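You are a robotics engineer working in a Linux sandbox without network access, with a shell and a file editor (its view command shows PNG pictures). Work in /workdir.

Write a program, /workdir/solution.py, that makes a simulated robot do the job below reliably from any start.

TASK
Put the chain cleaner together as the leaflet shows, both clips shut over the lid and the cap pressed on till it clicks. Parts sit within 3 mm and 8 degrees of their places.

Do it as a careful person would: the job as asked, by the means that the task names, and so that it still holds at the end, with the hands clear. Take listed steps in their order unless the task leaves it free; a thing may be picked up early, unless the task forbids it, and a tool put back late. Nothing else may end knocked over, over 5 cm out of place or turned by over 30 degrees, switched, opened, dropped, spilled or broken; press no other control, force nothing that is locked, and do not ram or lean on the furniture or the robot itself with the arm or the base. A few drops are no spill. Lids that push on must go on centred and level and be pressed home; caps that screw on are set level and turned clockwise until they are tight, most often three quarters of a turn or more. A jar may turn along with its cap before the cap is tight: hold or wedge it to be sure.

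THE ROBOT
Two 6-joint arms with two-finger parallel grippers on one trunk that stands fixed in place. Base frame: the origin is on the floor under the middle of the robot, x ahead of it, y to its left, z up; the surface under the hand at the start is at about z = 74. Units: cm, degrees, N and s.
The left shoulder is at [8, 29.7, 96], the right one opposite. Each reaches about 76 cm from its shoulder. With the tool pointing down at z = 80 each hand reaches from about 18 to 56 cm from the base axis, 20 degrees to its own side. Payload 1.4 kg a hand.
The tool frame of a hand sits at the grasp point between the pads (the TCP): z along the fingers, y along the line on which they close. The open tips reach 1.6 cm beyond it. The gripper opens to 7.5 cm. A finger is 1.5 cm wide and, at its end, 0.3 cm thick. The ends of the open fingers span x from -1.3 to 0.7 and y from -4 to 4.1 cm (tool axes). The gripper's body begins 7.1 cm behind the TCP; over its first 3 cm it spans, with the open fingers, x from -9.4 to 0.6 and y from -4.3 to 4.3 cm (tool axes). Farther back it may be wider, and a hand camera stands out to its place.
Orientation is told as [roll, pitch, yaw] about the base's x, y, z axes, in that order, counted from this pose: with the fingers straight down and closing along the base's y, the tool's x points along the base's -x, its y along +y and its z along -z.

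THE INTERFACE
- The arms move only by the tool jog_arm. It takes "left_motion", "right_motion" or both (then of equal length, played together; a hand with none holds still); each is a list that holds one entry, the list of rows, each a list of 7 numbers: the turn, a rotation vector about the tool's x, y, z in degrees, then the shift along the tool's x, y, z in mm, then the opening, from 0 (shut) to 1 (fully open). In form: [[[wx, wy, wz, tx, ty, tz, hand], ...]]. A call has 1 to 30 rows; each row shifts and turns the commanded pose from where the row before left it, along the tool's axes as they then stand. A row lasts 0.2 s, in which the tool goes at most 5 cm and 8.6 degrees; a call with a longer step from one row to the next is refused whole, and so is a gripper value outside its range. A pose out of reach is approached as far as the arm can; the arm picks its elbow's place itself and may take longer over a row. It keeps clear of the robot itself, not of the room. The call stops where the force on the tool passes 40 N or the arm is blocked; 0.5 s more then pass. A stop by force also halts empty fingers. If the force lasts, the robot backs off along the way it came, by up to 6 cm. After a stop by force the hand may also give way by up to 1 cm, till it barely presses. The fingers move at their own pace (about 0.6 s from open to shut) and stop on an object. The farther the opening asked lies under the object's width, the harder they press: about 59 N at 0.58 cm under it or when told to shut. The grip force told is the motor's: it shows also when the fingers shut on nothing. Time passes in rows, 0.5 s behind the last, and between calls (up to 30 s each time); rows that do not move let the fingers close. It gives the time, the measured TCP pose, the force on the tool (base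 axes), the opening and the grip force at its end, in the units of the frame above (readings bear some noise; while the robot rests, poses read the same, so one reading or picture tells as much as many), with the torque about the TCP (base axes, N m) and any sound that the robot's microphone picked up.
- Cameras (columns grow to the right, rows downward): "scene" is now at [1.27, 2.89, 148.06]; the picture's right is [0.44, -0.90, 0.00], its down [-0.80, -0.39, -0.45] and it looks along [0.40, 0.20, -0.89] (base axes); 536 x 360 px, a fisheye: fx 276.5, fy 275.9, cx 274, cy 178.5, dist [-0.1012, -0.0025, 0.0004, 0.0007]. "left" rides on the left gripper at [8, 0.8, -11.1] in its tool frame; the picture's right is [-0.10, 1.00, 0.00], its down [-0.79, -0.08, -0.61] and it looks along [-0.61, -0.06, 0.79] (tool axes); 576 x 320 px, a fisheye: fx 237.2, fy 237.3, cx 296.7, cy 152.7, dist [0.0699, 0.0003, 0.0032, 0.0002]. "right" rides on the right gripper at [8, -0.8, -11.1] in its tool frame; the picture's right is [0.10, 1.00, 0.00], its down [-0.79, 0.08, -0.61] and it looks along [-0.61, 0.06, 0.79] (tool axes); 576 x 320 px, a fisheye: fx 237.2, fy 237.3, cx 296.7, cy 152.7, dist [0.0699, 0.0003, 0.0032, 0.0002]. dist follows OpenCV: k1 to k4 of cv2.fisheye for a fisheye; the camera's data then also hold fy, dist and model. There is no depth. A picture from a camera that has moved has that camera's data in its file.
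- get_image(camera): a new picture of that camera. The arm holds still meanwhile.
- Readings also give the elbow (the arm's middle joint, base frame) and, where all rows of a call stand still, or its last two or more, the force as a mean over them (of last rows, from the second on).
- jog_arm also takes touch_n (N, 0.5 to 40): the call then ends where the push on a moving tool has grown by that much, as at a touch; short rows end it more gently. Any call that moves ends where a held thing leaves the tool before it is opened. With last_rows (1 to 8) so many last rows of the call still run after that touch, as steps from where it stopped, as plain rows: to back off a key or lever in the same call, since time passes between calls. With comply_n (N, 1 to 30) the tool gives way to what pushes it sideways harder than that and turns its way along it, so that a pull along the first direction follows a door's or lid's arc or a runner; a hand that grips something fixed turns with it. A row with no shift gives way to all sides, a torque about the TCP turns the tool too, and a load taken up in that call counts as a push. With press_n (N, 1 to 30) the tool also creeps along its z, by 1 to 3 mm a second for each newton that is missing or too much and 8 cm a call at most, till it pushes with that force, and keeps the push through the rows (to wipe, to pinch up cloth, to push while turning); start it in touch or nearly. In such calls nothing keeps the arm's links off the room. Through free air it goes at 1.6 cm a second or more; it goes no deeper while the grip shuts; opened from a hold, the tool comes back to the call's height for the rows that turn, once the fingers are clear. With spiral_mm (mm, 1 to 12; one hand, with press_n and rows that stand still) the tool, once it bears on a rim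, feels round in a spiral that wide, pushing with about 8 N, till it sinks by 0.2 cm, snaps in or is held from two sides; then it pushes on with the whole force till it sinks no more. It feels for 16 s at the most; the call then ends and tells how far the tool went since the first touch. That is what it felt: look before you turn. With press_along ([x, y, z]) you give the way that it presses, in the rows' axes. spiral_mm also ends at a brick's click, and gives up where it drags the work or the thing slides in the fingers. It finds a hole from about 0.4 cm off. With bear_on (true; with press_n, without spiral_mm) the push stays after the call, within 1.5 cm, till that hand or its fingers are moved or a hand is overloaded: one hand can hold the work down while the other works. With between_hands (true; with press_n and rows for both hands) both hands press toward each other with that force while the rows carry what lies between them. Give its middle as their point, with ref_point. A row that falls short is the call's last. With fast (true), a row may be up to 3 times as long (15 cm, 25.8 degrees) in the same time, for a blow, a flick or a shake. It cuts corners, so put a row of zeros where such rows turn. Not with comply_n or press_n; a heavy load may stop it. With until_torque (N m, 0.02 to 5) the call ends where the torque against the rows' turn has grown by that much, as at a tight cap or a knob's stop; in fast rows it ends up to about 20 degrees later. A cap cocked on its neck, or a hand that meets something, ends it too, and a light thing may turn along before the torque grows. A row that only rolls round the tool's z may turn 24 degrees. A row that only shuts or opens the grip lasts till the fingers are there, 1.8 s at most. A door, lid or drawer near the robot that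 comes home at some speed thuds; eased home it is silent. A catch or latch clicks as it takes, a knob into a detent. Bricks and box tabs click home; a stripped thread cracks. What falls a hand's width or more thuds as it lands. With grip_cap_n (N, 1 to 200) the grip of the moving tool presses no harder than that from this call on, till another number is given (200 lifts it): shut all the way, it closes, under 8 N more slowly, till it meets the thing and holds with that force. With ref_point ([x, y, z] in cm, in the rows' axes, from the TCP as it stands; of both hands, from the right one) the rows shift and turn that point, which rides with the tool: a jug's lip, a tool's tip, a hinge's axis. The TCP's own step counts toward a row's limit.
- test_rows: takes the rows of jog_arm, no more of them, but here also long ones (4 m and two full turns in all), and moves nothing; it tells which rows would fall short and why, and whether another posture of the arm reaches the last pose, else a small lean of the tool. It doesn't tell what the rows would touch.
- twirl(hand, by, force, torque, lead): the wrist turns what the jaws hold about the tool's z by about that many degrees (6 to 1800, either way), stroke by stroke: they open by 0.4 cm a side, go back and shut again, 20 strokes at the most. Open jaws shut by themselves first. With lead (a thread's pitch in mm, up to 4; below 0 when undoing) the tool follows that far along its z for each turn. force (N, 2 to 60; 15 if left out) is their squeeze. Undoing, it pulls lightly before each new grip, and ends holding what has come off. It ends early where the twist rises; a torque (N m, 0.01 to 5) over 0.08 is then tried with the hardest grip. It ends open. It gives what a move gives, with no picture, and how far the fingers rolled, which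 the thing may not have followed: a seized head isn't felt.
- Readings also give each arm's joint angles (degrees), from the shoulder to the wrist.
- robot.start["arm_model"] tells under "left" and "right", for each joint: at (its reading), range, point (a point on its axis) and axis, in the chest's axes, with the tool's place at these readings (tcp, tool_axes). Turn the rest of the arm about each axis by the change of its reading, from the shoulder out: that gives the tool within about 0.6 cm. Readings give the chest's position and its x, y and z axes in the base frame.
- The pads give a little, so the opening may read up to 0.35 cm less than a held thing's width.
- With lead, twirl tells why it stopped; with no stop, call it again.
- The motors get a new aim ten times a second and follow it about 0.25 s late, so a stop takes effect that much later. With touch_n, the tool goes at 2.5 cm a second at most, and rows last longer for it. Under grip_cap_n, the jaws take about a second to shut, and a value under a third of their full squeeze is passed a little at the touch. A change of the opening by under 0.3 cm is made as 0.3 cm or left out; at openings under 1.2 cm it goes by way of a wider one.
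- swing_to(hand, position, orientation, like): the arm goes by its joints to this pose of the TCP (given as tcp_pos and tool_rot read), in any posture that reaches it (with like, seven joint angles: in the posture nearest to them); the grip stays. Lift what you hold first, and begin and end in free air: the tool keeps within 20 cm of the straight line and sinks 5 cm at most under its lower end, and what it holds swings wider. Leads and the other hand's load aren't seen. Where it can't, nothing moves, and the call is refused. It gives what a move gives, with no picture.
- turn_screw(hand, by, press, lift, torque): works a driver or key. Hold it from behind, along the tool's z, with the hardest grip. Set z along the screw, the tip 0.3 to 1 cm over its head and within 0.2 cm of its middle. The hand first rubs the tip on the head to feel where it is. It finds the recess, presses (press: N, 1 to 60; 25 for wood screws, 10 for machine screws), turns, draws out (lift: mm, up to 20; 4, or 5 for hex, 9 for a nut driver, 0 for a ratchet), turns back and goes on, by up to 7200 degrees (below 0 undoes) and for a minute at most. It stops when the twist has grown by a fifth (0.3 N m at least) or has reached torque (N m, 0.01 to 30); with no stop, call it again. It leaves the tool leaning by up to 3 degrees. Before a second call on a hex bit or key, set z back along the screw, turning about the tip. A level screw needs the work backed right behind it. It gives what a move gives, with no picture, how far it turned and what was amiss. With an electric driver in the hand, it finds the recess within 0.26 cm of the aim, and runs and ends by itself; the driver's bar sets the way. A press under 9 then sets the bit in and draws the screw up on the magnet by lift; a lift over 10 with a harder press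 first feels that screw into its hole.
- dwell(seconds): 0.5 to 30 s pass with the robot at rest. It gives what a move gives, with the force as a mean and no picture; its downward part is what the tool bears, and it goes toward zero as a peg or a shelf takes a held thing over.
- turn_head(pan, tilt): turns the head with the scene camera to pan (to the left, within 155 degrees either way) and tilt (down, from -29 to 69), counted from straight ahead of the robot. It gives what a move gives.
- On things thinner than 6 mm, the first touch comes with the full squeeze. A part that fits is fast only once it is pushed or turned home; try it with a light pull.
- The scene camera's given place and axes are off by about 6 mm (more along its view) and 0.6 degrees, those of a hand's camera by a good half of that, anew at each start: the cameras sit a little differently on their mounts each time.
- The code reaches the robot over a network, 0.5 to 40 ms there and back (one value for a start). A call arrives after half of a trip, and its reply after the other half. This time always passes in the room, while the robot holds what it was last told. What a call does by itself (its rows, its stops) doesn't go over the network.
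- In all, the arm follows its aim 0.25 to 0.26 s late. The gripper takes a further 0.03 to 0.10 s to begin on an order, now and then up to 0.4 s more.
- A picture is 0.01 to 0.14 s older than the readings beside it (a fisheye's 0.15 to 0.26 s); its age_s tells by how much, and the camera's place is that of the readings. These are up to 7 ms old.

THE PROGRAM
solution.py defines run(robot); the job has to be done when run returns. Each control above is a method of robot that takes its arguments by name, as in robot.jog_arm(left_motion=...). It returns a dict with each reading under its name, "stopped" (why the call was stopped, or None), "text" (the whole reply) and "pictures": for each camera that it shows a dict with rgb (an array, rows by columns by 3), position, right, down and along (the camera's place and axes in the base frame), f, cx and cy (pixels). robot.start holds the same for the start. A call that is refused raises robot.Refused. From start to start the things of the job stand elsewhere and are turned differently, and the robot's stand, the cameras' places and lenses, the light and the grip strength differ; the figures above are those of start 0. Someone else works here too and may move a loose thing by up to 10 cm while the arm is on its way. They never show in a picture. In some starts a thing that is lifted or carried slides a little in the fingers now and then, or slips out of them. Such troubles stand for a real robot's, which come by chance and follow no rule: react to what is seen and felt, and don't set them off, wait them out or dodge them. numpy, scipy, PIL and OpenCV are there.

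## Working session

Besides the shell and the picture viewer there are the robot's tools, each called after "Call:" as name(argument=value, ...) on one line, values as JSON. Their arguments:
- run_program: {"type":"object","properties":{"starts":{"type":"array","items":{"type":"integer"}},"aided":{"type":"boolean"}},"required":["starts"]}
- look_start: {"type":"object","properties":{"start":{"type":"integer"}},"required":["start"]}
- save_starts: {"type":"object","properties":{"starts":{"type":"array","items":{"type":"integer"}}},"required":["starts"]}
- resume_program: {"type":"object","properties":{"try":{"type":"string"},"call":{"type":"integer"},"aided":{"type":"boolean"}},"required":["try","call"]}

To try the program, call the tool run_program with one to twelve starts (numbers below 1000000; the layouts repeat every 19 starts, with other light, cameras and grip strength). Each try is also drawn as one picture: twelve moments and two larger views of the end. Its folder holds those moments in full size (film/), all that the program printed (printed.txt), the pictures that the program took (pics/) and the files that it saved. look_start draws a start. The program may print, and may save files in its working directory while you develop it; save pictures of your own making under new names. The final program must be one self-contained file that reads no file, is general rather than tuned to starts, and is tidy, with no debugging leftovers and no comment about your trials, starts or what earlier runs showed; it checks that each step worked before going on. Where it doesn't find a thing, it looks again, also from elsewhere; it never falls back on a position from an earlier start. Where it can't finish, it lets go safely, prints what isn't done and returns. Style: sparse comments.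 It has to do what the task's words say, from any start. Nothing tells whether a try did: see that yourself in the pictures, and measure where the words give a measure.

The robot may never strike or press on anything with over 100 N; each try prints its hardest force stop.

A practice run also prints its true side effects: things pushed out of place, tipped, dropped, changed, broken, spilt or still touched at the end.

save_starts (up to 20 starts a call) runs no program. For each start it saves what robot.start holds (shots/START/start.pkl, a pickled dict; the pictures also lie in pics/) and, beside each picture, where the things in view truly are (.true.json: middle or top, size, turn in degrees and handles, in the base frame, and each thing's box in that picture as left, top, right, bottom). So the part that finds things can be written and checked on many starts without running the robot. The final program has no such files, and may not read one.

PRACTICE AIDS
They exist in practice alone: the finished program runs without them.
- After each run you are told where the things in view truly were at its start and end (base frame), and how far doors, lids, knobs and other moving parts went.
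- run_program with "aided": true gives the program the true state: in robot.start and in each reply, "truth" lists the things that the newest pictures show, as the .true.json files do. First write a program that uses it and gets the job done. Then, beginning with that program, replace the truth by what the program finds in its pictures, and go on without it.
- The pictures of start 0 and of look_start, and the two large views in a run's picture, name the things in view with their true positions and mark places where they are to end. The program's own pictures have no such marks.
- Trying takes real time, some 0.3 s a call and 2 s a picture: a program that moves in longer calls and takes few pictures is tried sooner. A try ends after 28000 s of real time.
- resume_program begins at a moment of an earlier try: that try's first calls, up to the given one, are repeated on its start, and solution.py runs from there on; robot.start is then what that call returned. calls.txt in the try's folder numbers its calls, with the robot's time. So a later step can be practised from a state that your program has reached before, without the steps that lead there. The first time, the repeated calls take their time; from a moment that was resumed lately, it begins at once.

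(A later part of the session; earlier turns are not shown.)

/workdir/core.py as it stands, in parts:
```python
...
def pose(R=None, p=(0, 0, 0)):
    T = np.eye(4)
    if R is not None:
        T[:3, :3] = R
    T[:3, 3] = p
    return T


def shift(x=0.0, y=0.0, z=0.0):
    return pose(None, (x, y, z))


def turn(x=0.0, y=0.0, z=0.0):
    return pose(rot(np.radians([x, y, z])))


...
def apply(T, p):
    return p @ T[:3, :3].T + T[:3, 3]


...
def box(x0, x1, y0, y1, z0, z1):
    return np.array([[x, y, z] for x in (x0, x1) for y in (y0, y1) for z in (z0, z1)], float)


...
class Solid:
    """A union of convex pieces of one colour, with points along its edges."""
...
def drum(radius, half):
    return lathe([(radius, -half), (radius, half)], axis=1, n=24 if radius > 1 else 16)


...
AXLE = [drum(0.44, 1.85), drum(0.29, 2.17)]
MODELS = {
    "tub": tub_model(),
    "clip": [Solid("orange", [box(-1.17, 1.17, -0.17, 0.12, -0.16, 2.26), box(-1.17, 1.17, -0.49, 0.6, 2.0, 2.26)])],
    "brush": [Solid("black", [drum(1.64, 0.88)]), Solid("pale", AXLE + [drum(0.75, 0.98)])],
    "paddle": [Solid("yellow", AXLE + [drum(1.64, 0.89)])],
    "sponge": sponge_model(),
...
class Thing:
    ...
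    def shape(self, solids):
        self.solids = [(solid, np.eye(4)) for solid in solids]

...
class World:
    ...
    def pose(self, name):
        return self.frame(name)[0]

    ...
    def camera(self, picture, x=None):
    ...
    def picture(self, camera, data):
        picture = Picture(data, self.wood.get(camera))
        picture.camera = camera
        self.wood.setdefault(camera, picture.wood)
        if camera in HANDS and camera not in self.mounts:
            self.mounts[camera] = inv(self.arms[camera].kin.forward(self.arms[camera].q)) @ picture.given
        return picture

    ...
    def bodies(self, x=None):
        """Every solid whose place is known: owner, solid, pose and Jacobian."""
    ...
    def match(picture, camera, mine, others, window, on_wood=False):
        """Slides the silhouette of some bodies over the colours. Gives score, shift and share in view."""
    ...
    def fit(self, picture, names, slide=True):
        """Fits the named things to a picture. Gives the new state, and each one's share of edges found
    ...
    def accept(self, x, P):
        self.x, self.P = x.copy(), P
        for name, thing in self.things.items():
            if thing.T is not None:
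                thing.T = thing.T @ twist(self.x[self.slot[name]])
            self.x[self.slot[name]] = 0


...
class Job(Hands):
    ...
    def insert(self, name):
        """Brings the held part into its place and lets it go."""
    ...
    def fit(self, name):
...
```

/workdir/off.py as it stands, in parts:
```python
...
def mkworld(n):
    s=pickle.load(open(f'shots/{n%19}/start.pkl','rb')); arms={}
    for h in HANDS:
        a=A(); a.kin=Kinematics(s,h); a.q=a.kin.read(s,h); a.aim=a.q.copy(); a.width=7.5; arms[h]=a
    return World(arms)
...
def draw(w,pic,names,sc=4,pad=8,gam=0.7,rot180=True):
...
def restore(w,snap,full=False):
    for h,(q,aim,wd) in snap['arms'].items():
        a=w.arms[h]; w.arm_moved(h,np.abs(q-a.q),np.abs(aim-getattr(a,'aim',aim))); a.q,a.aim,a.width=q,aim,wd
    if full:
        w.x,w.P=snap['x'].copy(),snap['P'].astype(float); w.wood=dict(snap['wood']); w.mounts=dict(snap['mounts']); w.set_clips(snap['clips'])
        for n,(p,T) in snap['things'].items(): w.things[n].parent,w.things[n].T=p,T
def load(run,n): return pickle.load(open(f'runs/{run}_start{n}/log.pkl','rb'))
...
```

```bash
cd /workdir && sed -n 128,146p src/j_plan.py; ls runs/027_start3 runs/027_start3/pics | tail -20; ls runs/027_start19/pics | tail -3
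```

```text
                        T = shift(z=max(0, TABLE + 0.28 - low)) @ T
                        pick = Pick(cost + 0.4 * k * fitting, hand, symmetry, inv(at @ symmetry) @ T, width)
                        pick.cost += self.hand_cost(hand, T, pick.opening, obstacles, np.inf if fitting else 1.5, 0.0 if thing.parent else 0.3)
                        out.append(pick)
        out = sorted((p for p in out if p.cost < np.inf), key=lambda p: p.cost)[:40]
        return list(islice((p for p in out if self.permitted(hand, at @ p.symmetry @ p.grip, p.opening)), count))

    def work_zone(self, tub):
        """Points on the table that the tub, its handle and the fingers around them need."""
        zone = np.r_[np.mgrid[-8:9:2, -5:6:2].reshape(2, -1).T, np.mgrid[-6:-1:2, -12:-5:2].reshape(2, -1).T, [[6, -7], [8, -7]]]
        return apply(tub, np.c_[zone, np.full(len(zone), 0.8)])

    def in_the_way(self, tub):
        zone = self.work_zone(tub)
        return [name for name, thing in self.world.things.items() if name != "tub" and thing.T is not None and thing.parent is None
                and self.distance(zone, [b for b in self.obstacles() if b[0] == name]).min() < 1.6]

    def work_cost(self, tub):
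        """How awkward it is to fit the parts with the tub in this pose."""
772_right.json
772_right.png
775_left.json
775_left.png
776_right.json
776_right.png
779_left.json
779_left.png
780_right.json
780_right.png
784_left.json
784_left.png
785_right.json
785_right.png
792_left.json
792_left.png
793_right.json
793_right.png
802_left.json
802_left.png
678_right.png
686_left.json
686_left.png
```

```bash
cd /workdir && export OMP_NUM_THREADS=1 OPENBLAS_NUM_THREADS=1 && cat > tmp/lf.py <<'E'
import sys; sys.path.insert(0,'/workdir')
from off import *
ims=[]
for run,n in (('027',3),('027',19)):
    e=[e for e in load(run,n) if e[0]=='pic'][-1]
    im=cv2.rotate(cv2.resize(e[2]['rgb'][...,::-1],None,fx=2.4,fy=2.4,interpolation=cv2.INTER_CUBIC),cv2.ROTATE_180); ims.append(im)
cv2.imwrite('tmp/s.png',np.vstack(ims))
E
python3 tmp/lf.py
```

```text
(no output)
```

View /workdir/tmp/s.png

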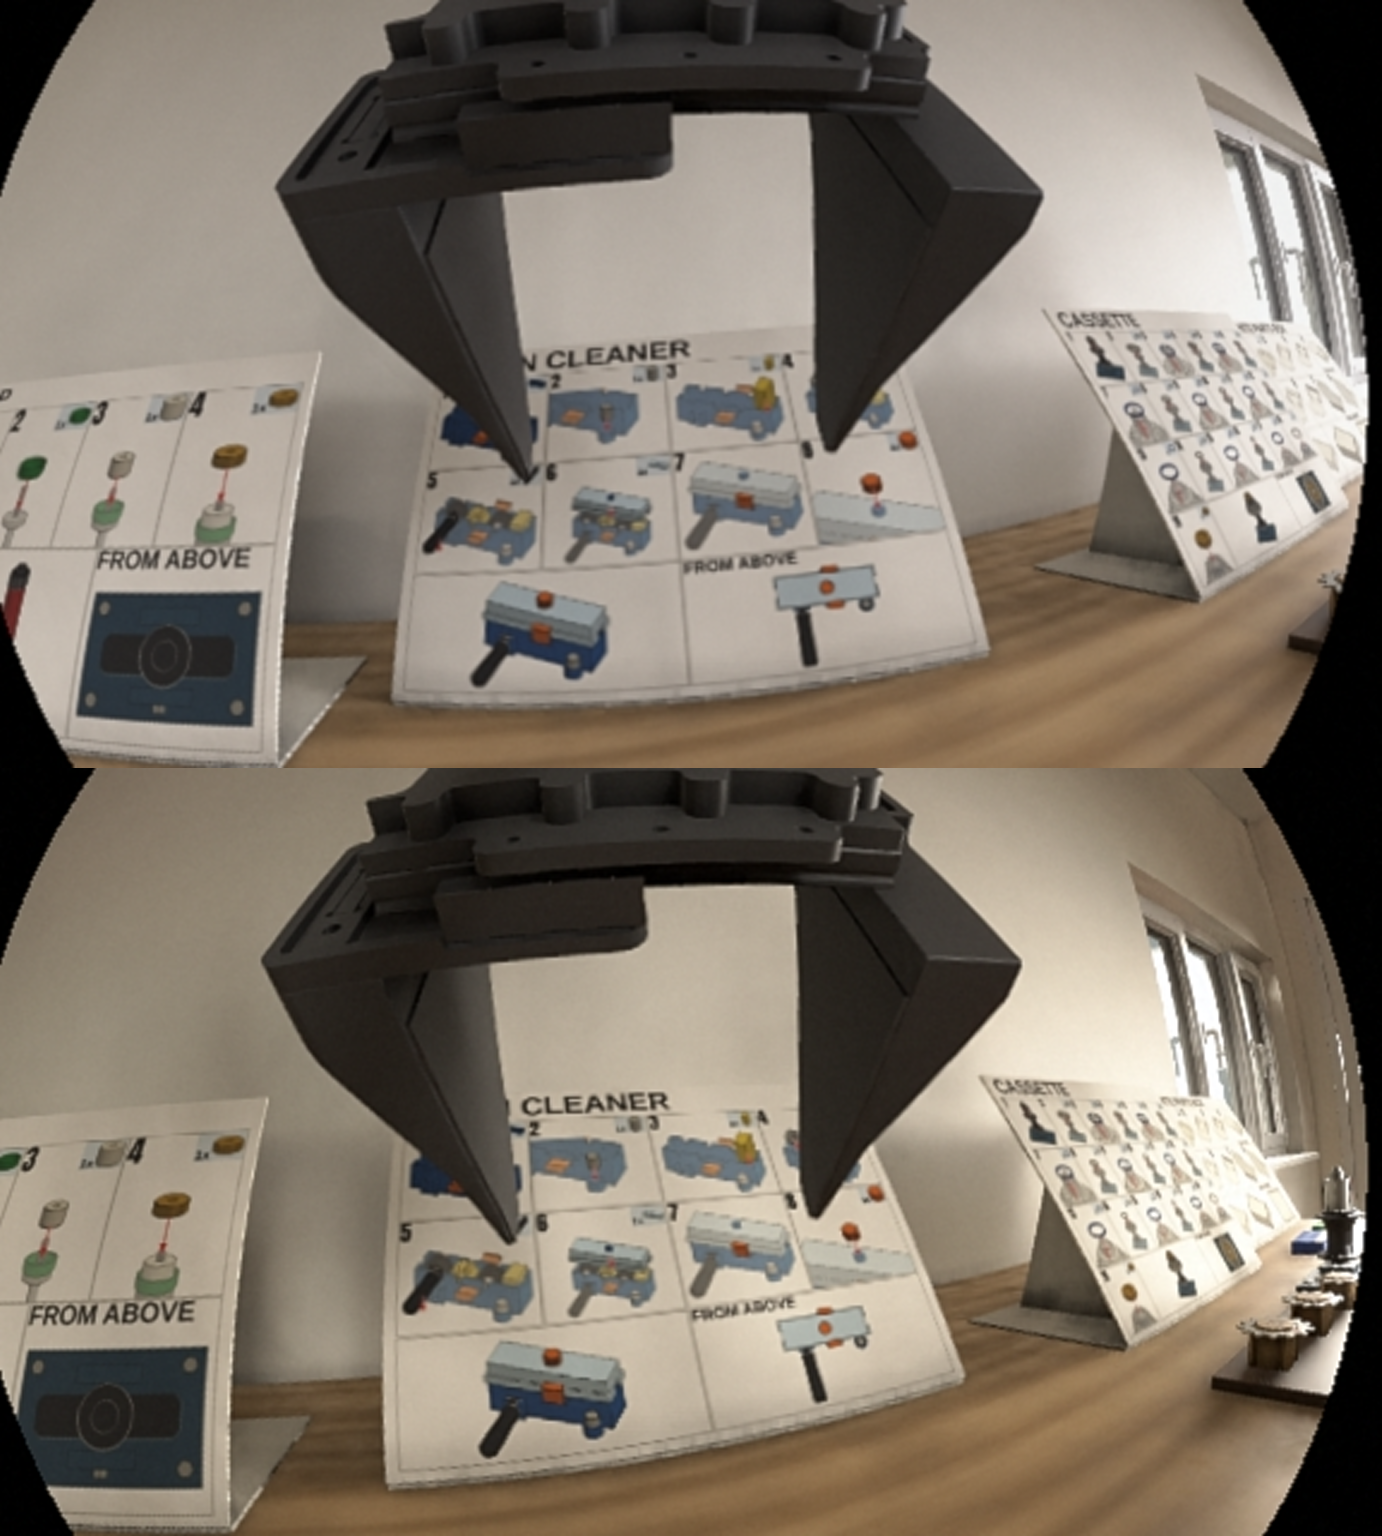

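```bash
cd /workdir && grep -n "handle" runs/027_start3/log.txt | cut -c1-150 | sed -n 8,60p
```

```text
178:      [279] l paddle 0.59 handle 0.92 err [ -3.  -10.3  -0.4] -0.7
179:      [281] l paddle 0.65 handle 0.91 err [ -3.1 -10.   -0.4] -0.6
329:STEP fit ('handle',) 0
331:      [462] l handle 0.73 tub 0.69 err [-1.7 -9.6  0.5] -0.4
332:      [464] l handle 0.73 tub 0.71 err [-1.6 -9.6  0.5] -0.5
333:      [466] l handle 0.71 tub 0.58 err [-1.5 -9.5  0.5] -0.4
334:    took handle width 2.1 56.0
335:      [468] l handle 0.64 err [-1.2 -9.3  0.5] -0.5
336:      [470] l handle 0.79 err [-1.3 -9.5 -0.2] -0.4
339:      [483] l handle 0.70 tub 0.75 rel.err [-1.2  0.4  0.6] 0.5 true [-0.7 -6.9 62.5] y-1 t1
341:      [487] l handle 0.72 tub 0.70 rel.err [-1.3  0.5  0.6] 0.5 true [-0.7 -6.9 62.5] y-1 t1
342:      [488] r handle 0.92 tub 0.84 rel.err [-1.3  0.2 -0.2] 0.6 true [-0.7 -6.9 62.5] y-1 t1
343:      [490] l handle 0.52 tub 0.63 rel.err [-0.9  0.2  0.2] 0.1 true [ 2.1 -2.7 28.5] y0 t0
344:      [491] r handle 0.65 tub 0.78 rel.err [-0.9  0.2  0.2] 0.1 true [ 2.1 -2.7 28.5] y0 t0
345:      [497] l handle 0.51 tub 0.70 rel.err [-0.5 -0.3  0.5] 0.1 true [ 1.1  0.1 25.5] y-1 t1
346:      [498] r handle 0.50 tub 0.77 rel.err [-0.5 -0.3  0.5] 0.1 true [ 1.1  0.1 25.5] y-1 t1
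347:    HOP handle 0 0 [-0. -0.  0.] [ 1.4  0.  -0.8] 2.2
348:    HOP handle 1 1 [-0. -0.  0.] [ 0.2  0.3 -0.3] 1.1
349:      [504] l handle 0.50 tub 0.75 rel.err [-1.  -0.4  0.3] 0.7 true [ 4.6 -0.8 29.5] y-1 t2
350:      [505] r handle 0.72 tub 0.77 rel.err [-1.  -0.5  0.2] 0.7 true [ 4.6 -0.8 29.5] y-1 t2
351:    HOP handle 2 1 [-0.2 -0.2 -0. ] [-0.  -1.1  0.1] 1.8
352:    HOP handle 3 1 [-0.3  0.   0. ] [-1.7  0.5  0.2] -3.3
353:      [511] l handle 0.56 tub 0.71 rel.err [-0.9 -0.3 -0.1] 0.1 true [-0.1  0.7 19.5] y0 t3
354:      [512] r handle 0.43 tub 0.76 rel.err [-1.  -0.3 -0.2] 0.2 true [-0.1  0.7 19.5] y0 t3
357:      [514] l handle 0.45 tub 0.72 rel.err [-1.4 -0.4  0.2] -0.1 true [-0.1  0.7 11.5] y0 t1
358:      [515] r handle 0.38 tub 0.77 rel.err [-1.4 -0.4  0.2] -0.1 true [-0.1  0.7 11.5] y0 t1
360:      [517] l handle 0.36 tub 0.70 rel.err [-0.5  0.1  0.4] -0.0 true [-1.1  0.4  2.5] y0 t1
361:      [518] r handle 0.25 tub 0.83 rel.err [-0.5  0.1  0.4] -0.0 true [-1.1  0.4  2.5] y0 t1
363:      [520] l handle 0.32 tub 0.66 rel.err [-1.4 -0.2  0.4] -0.0 true [-0.1  0.7  2.5] y0 t1
364:      [521] r handle 0.22 tub 0.82 rel.err [-1.4 -0.2  0.4] -0.0 true [-0.1  0.7  2.5] y0 t1
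366:      [524] l handle 0.73 tub 0.72 rel.err [-1.1 -0.9 -1.3] 0.0 true [-0.5  1.7  1.5] y0 t2
367:      [525] r handle 0.42 tub 0.85 rel.err [-1.  -0.7  0.1] -0.0 true [-0.5  1.7  1.5] y0 t2
368:    SEATED handle [-0.4  0.3  2.3] 0.9
```

```bash
cd /workdir && export OMP_NUM_THREADS=1 OPENBLAS_NUM_THREADS=1 && python3 show.py 027 3 handle,tub,+14 4.5 487 488 497 498 524 525
```

```text
(no output)
```

View /workdir/tmp/s.png

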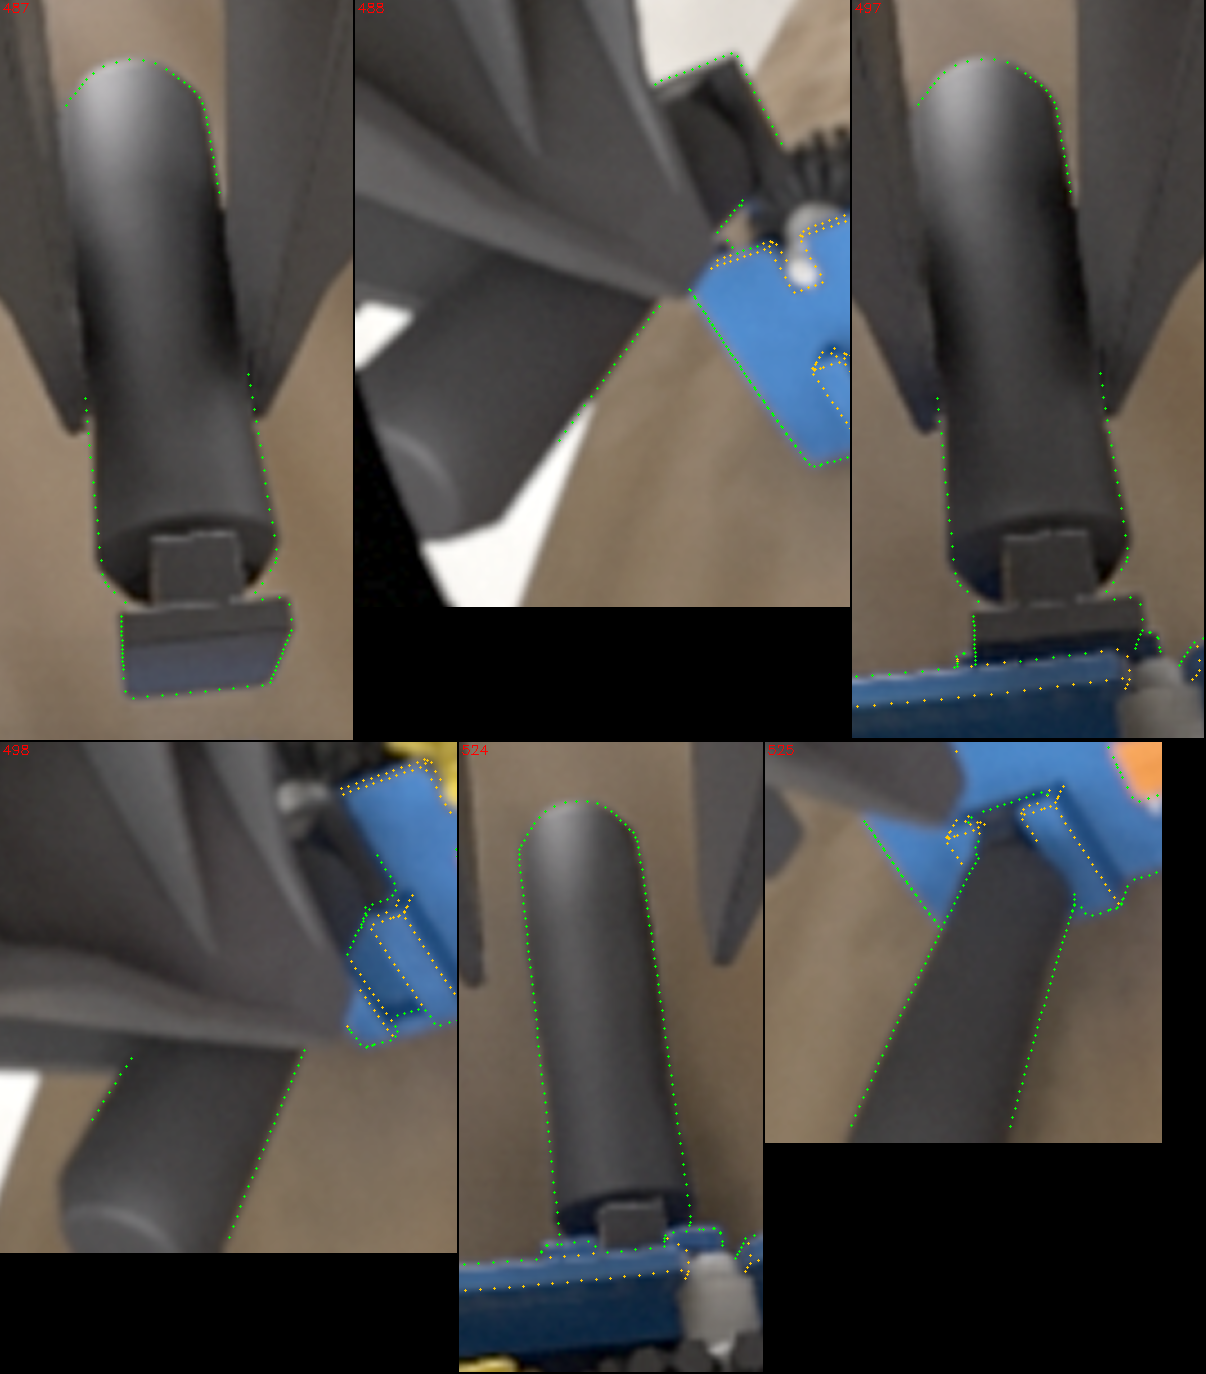

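```bash
cd /workdir && export OMP_NUM_THREADS=1 OPENBLAS_NUM_THREADS=1 && grep -n "paddle" runs/027_start3/log.txt | cut -c1-130 | sed -n 12,50p; python3 show.py 027 3 paddle,raw,+8 5 281 283 287 302 303 305 306 311 312 319 320
```

```text
172:STEP fit ('paddle',) 1
175:      identify paddle [58.3 15. ] 42 0.79 1.38
176:      identify paddle [58.3 15. ] -2 0.75 1.07
177:      [277] l paddle 0.65 handle 0.92 err [ -2.8 -10.7  -0.5] -0.7
178:      [279] l paddle 0.59 handle 0.92 err [ -3.  -10.3  -0.4] -0.7
179:      [281] l paddle 0.65 handle 0.91 err [ -3.1 -10.   -0.4] -0.6
180:    took paddle width 1.95 20.3
181:      [283] l paddle 0.75 err [-3.2 -9.9 -0.9] -0.5
182:      [285] l paddle 0.79 err [-3.  -9.4 -0.4] -0.4
185:      [297] l paddle 0.64 tub 0.71 rel.err [-0.3  0.7  0.7] 1.0 true [ 1.1 -0.7 38. ] y-1 t4
187:      [301] l paddle 0.63 tub 0.69 rel.err [-0.2  0.9  0.7] 1.1 true [ 1.1 -0.7 38. ] y-1 t4
188:      [302] r paddle 0.47 tub 0.72 rel.err [ 0.2  0.8 -0.1] 1.1 true [ 1.1 -0.7 38. ] y-1 t4
189:      [304] l paddle 0.61 tub 0.64 rel.err [ 0.1 -0.1  0.3] 0.9 true [ 2.  -0.3 15. ] y-1 t4
190:      [305] r paddle 0.57 tub 0.73 rel.err [ 0.2 -0.1  0.2] 1.0 true [ 2.  -0.3 15. ] y-1 t4
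191:      [307] l paddle 0.58 tub 0.63 rel.err [ 0.3 -0.3  0.2] -0.0 true [ 1.7  0.6 12. ] y-1 t4
192:      [308] r paddle 0.57 tub 0.70 rel.err [ 0.2 -0.3  0.3] 0.0 true [ 1.7  0.6 12. ] y-1 t4
193:    HOP paddle 0 0 [ 0. -0. -0.] [-0.8  0.6 -0.9] -4.2
194:      [310] l paddle 0.65 tub 0.63 rel.err [-0.4  0.3 -0.2] 0.3 true [0.8 0.3 6. ] y-1 t5
195:      [311] r paddle 0.45 tub 0.69 rel.err [-0.4  0.3 -0. ] 0.2 true [0.8 0.3 6. ] y-1 t5
198:      [313] l paddle 0.55 tub 0.59 rel.err [-0.8 -0.3  0.6] 0.8 true [0.8 0.3 2. ] y-1 t4
199:      [314] r paddle 0.38 tub 0.69 rel.err [-0.6 -0.3  0.3] 0.8 true [0.8 0.3 2. ] y-1 t4
201:      [316] l paddle 0.51 tub 0.60 rel.err [-0.7 -0.2  0.1] 0.9 true [ 0.8  0.3 -0. ] y-1 t4
202:      MOVED paddle 0.25
203:      [317] r paddle 0.43 tub 0.67 rel.err [-3.9 -0.2 -1.6] 0.9 true [ 0.8  0.3 -0. ] y-1 t4
205:      [320] l paddle 0.77 tub 0.74 rel.err [-0.6  0.1  0.3] 2.6 true [ 0.8  0.3 -0. ] y-1 t0
206:      MOVED paddle 0.24
207:      [321] r paddle 0.50 tub 0.70 rel.err [-0.8 -0.5 -0.4] -6.3 true [ 0.8  0.3 -0. ] y-1 t0
208:    SEATED paddle [-0.2 -0.4 -0.5] 8.0
209:  FAILED the paddle does not sit right
211:STEP fit ('paddle',) 2
213:      MOVED paddle 0.49
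214:      [325] l paddle 0.78 tub 0.73 rel.err [-1.4  0.1  2.4] 1.2 true [ 0.8  0.3 -0. ] y-1 t0
215:      MOVED paddle 0.49
216:      [327] l paddle 0.89 tub 0.64 rel.err [-2.1  0.1  2.5] 3.6 true [ 0.8  0.3 -0. ] y-1 t0
217:      MOVED paddle 0.54
218:      [330] l paddle 0.75 tub 0.65 rel.err [-1.9  1.   1.9] 5.5 true [ 0.8  0.3 -0. ] y-1 t0
219:    took paddle width 1.99 19.7
220:      [338] l paddle 0.57 err [-3.6 -5.7  2. ] 2.7
221:      [340] l paddle 0.48 err [-3.2 -5.8  2. ] 2.7
```

View /workdir/tmp/s.png

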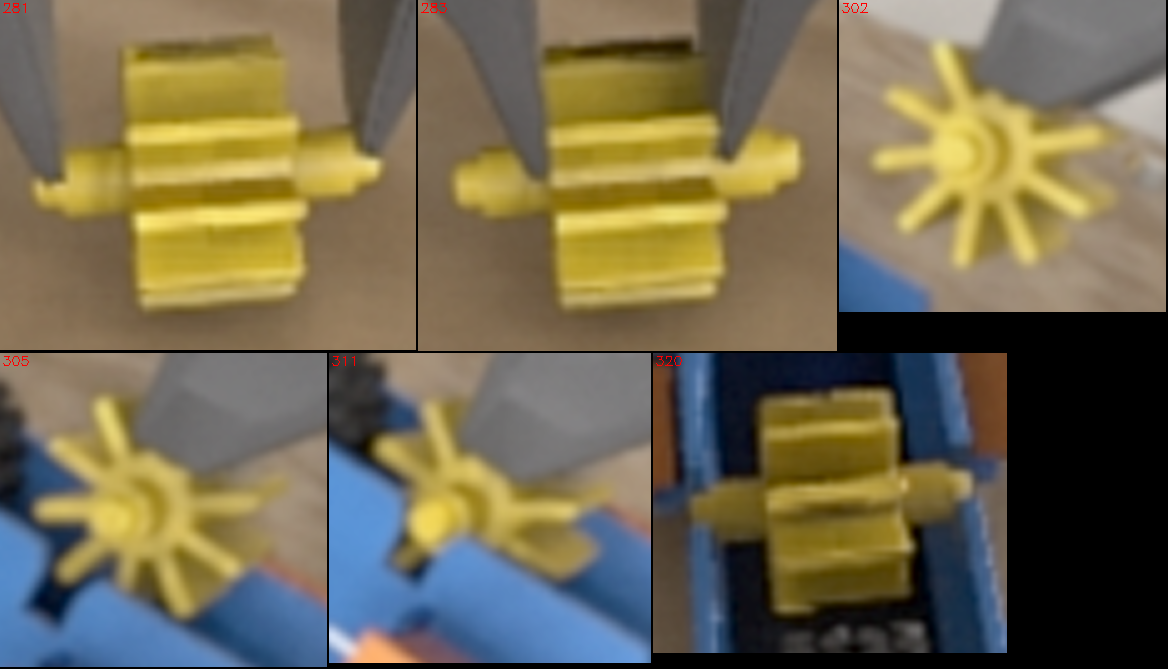

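```bash
cd /workdir && export OMP_NUM_THREADS=1 OPENBLAS_NUM_THREADS=1 && cat > tmp/pd.py <<'E'
import sys; sys.path.insert(0,'/workdir')
from off import *
import core
def model(R=1.66,t=0.11,hub=0.72,half=0.89,n=10):
    return Solid("yellow",[apply(turn(y=a),box(-R,R,-half,half,-t,t)) for a in np.arange(n//2)*360/n]+[drum(hub,half)]+AXLE)
w=mkworld(3); ims=[]; M=model()
for run,n,calls in (('027',3,(281,285,302,305,311,317,320,321)),):
  for e in load(run,n):
    if e[0]=='pic' and e[5] in calls:
        restore(w,e[3],True); pic=w.picture(e[1],e[2]); cam=w.camera(pic)[0]; th=w.things['paddle']
        if e[5] in (321,): th.T=shift(-1.1,0,4.1)
        T=w.pose('paddle'); others=[b for b in w.bodies() if b[0]!='paddle']; t0=time.time()
        sc=[w.match(pic,cam,[(None,M,T@turn(y=a),None)],others,3)[0] for a in range(0,36,3)]
        t1=time.time()-t0
        th.shape(MODELS['paddle']); s0=w.fit(pic,[e[1],'paddle'])[2]
        th.solids=[(M,turn(y=3*np.argmax(sc)))]
        x,P,s=w.fit(pic,[e[1],'paddle']); w.accept(x,P)
        print(e[5],np.array(sc),round(t1,2),s0['paddle'],s['paddle'])
        ims.append(draw(w,pic,['paddle'],6,8))
H=max(i.shape[0] for i in ims); W=max(i.shape[1] for i in ims)
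ims=[np.pad(i,((0,H-i.shape[0]),(0,W-i.shape[1]),(0,0))) for i in ims]
cv2.imwrite('tmp/s.png',np.vstack([np.hstack(ims[:4]),np.hstack(ims[4:])]))
E
python3 tmp/pd.py
```

```text
281 [0.894 0.9   0.906 0.915 0.917 0.918 0.9   0.906 0.909 0.903 0.9   0.889] 0.08 0.6833333333333333 0.6620689655172414
285 [0.935 0.934 0.936 0.939 0.93  0.929 0.929 0.925 0.926 0.921 0.917 0.926] 0.1 0.7857142857142857 0.5691056910569106
302 [0.878 0.916 0.897 0.836 0.765 0.748 0.756 0.727 0.711 0.702 0.728 0.801] 0.17 0.47297297297297297 0.7922077922077922
305 [0.848 0.882 0.877 0.841 0.779 0.738 0.717 0.689 0.705 0.73  0.751 0.803] 0.14 0.5901639344262295 0.7540983606557377
311 [0.808 0.838 0.829 0.795 0.76  0.727 0.709 0.695 0.699 0.71  0.727 0.774] 0.21 0.4473684210526316 0.7681159420289855
317 [0.655 0.676 0.675 0.675 0.679 0.66  0.646 0.629 0.614 0.612 0.628 0.646] 0.15 0.25 0.23076923076923078
320 [0.866 0.876 0.88  0.876 0.871 0.864 0.86  0.863 0.863 0.867 0.875 0.872] 0.16 0.7478991596638656 0.6598639455782312
321 [0.837 0.847 0.83  0.817 0.802 0.774 0.747 0.75  0.769 0.8   0.818 0.839] 0.12 0.32653061224489793 0.6428571428571429
```

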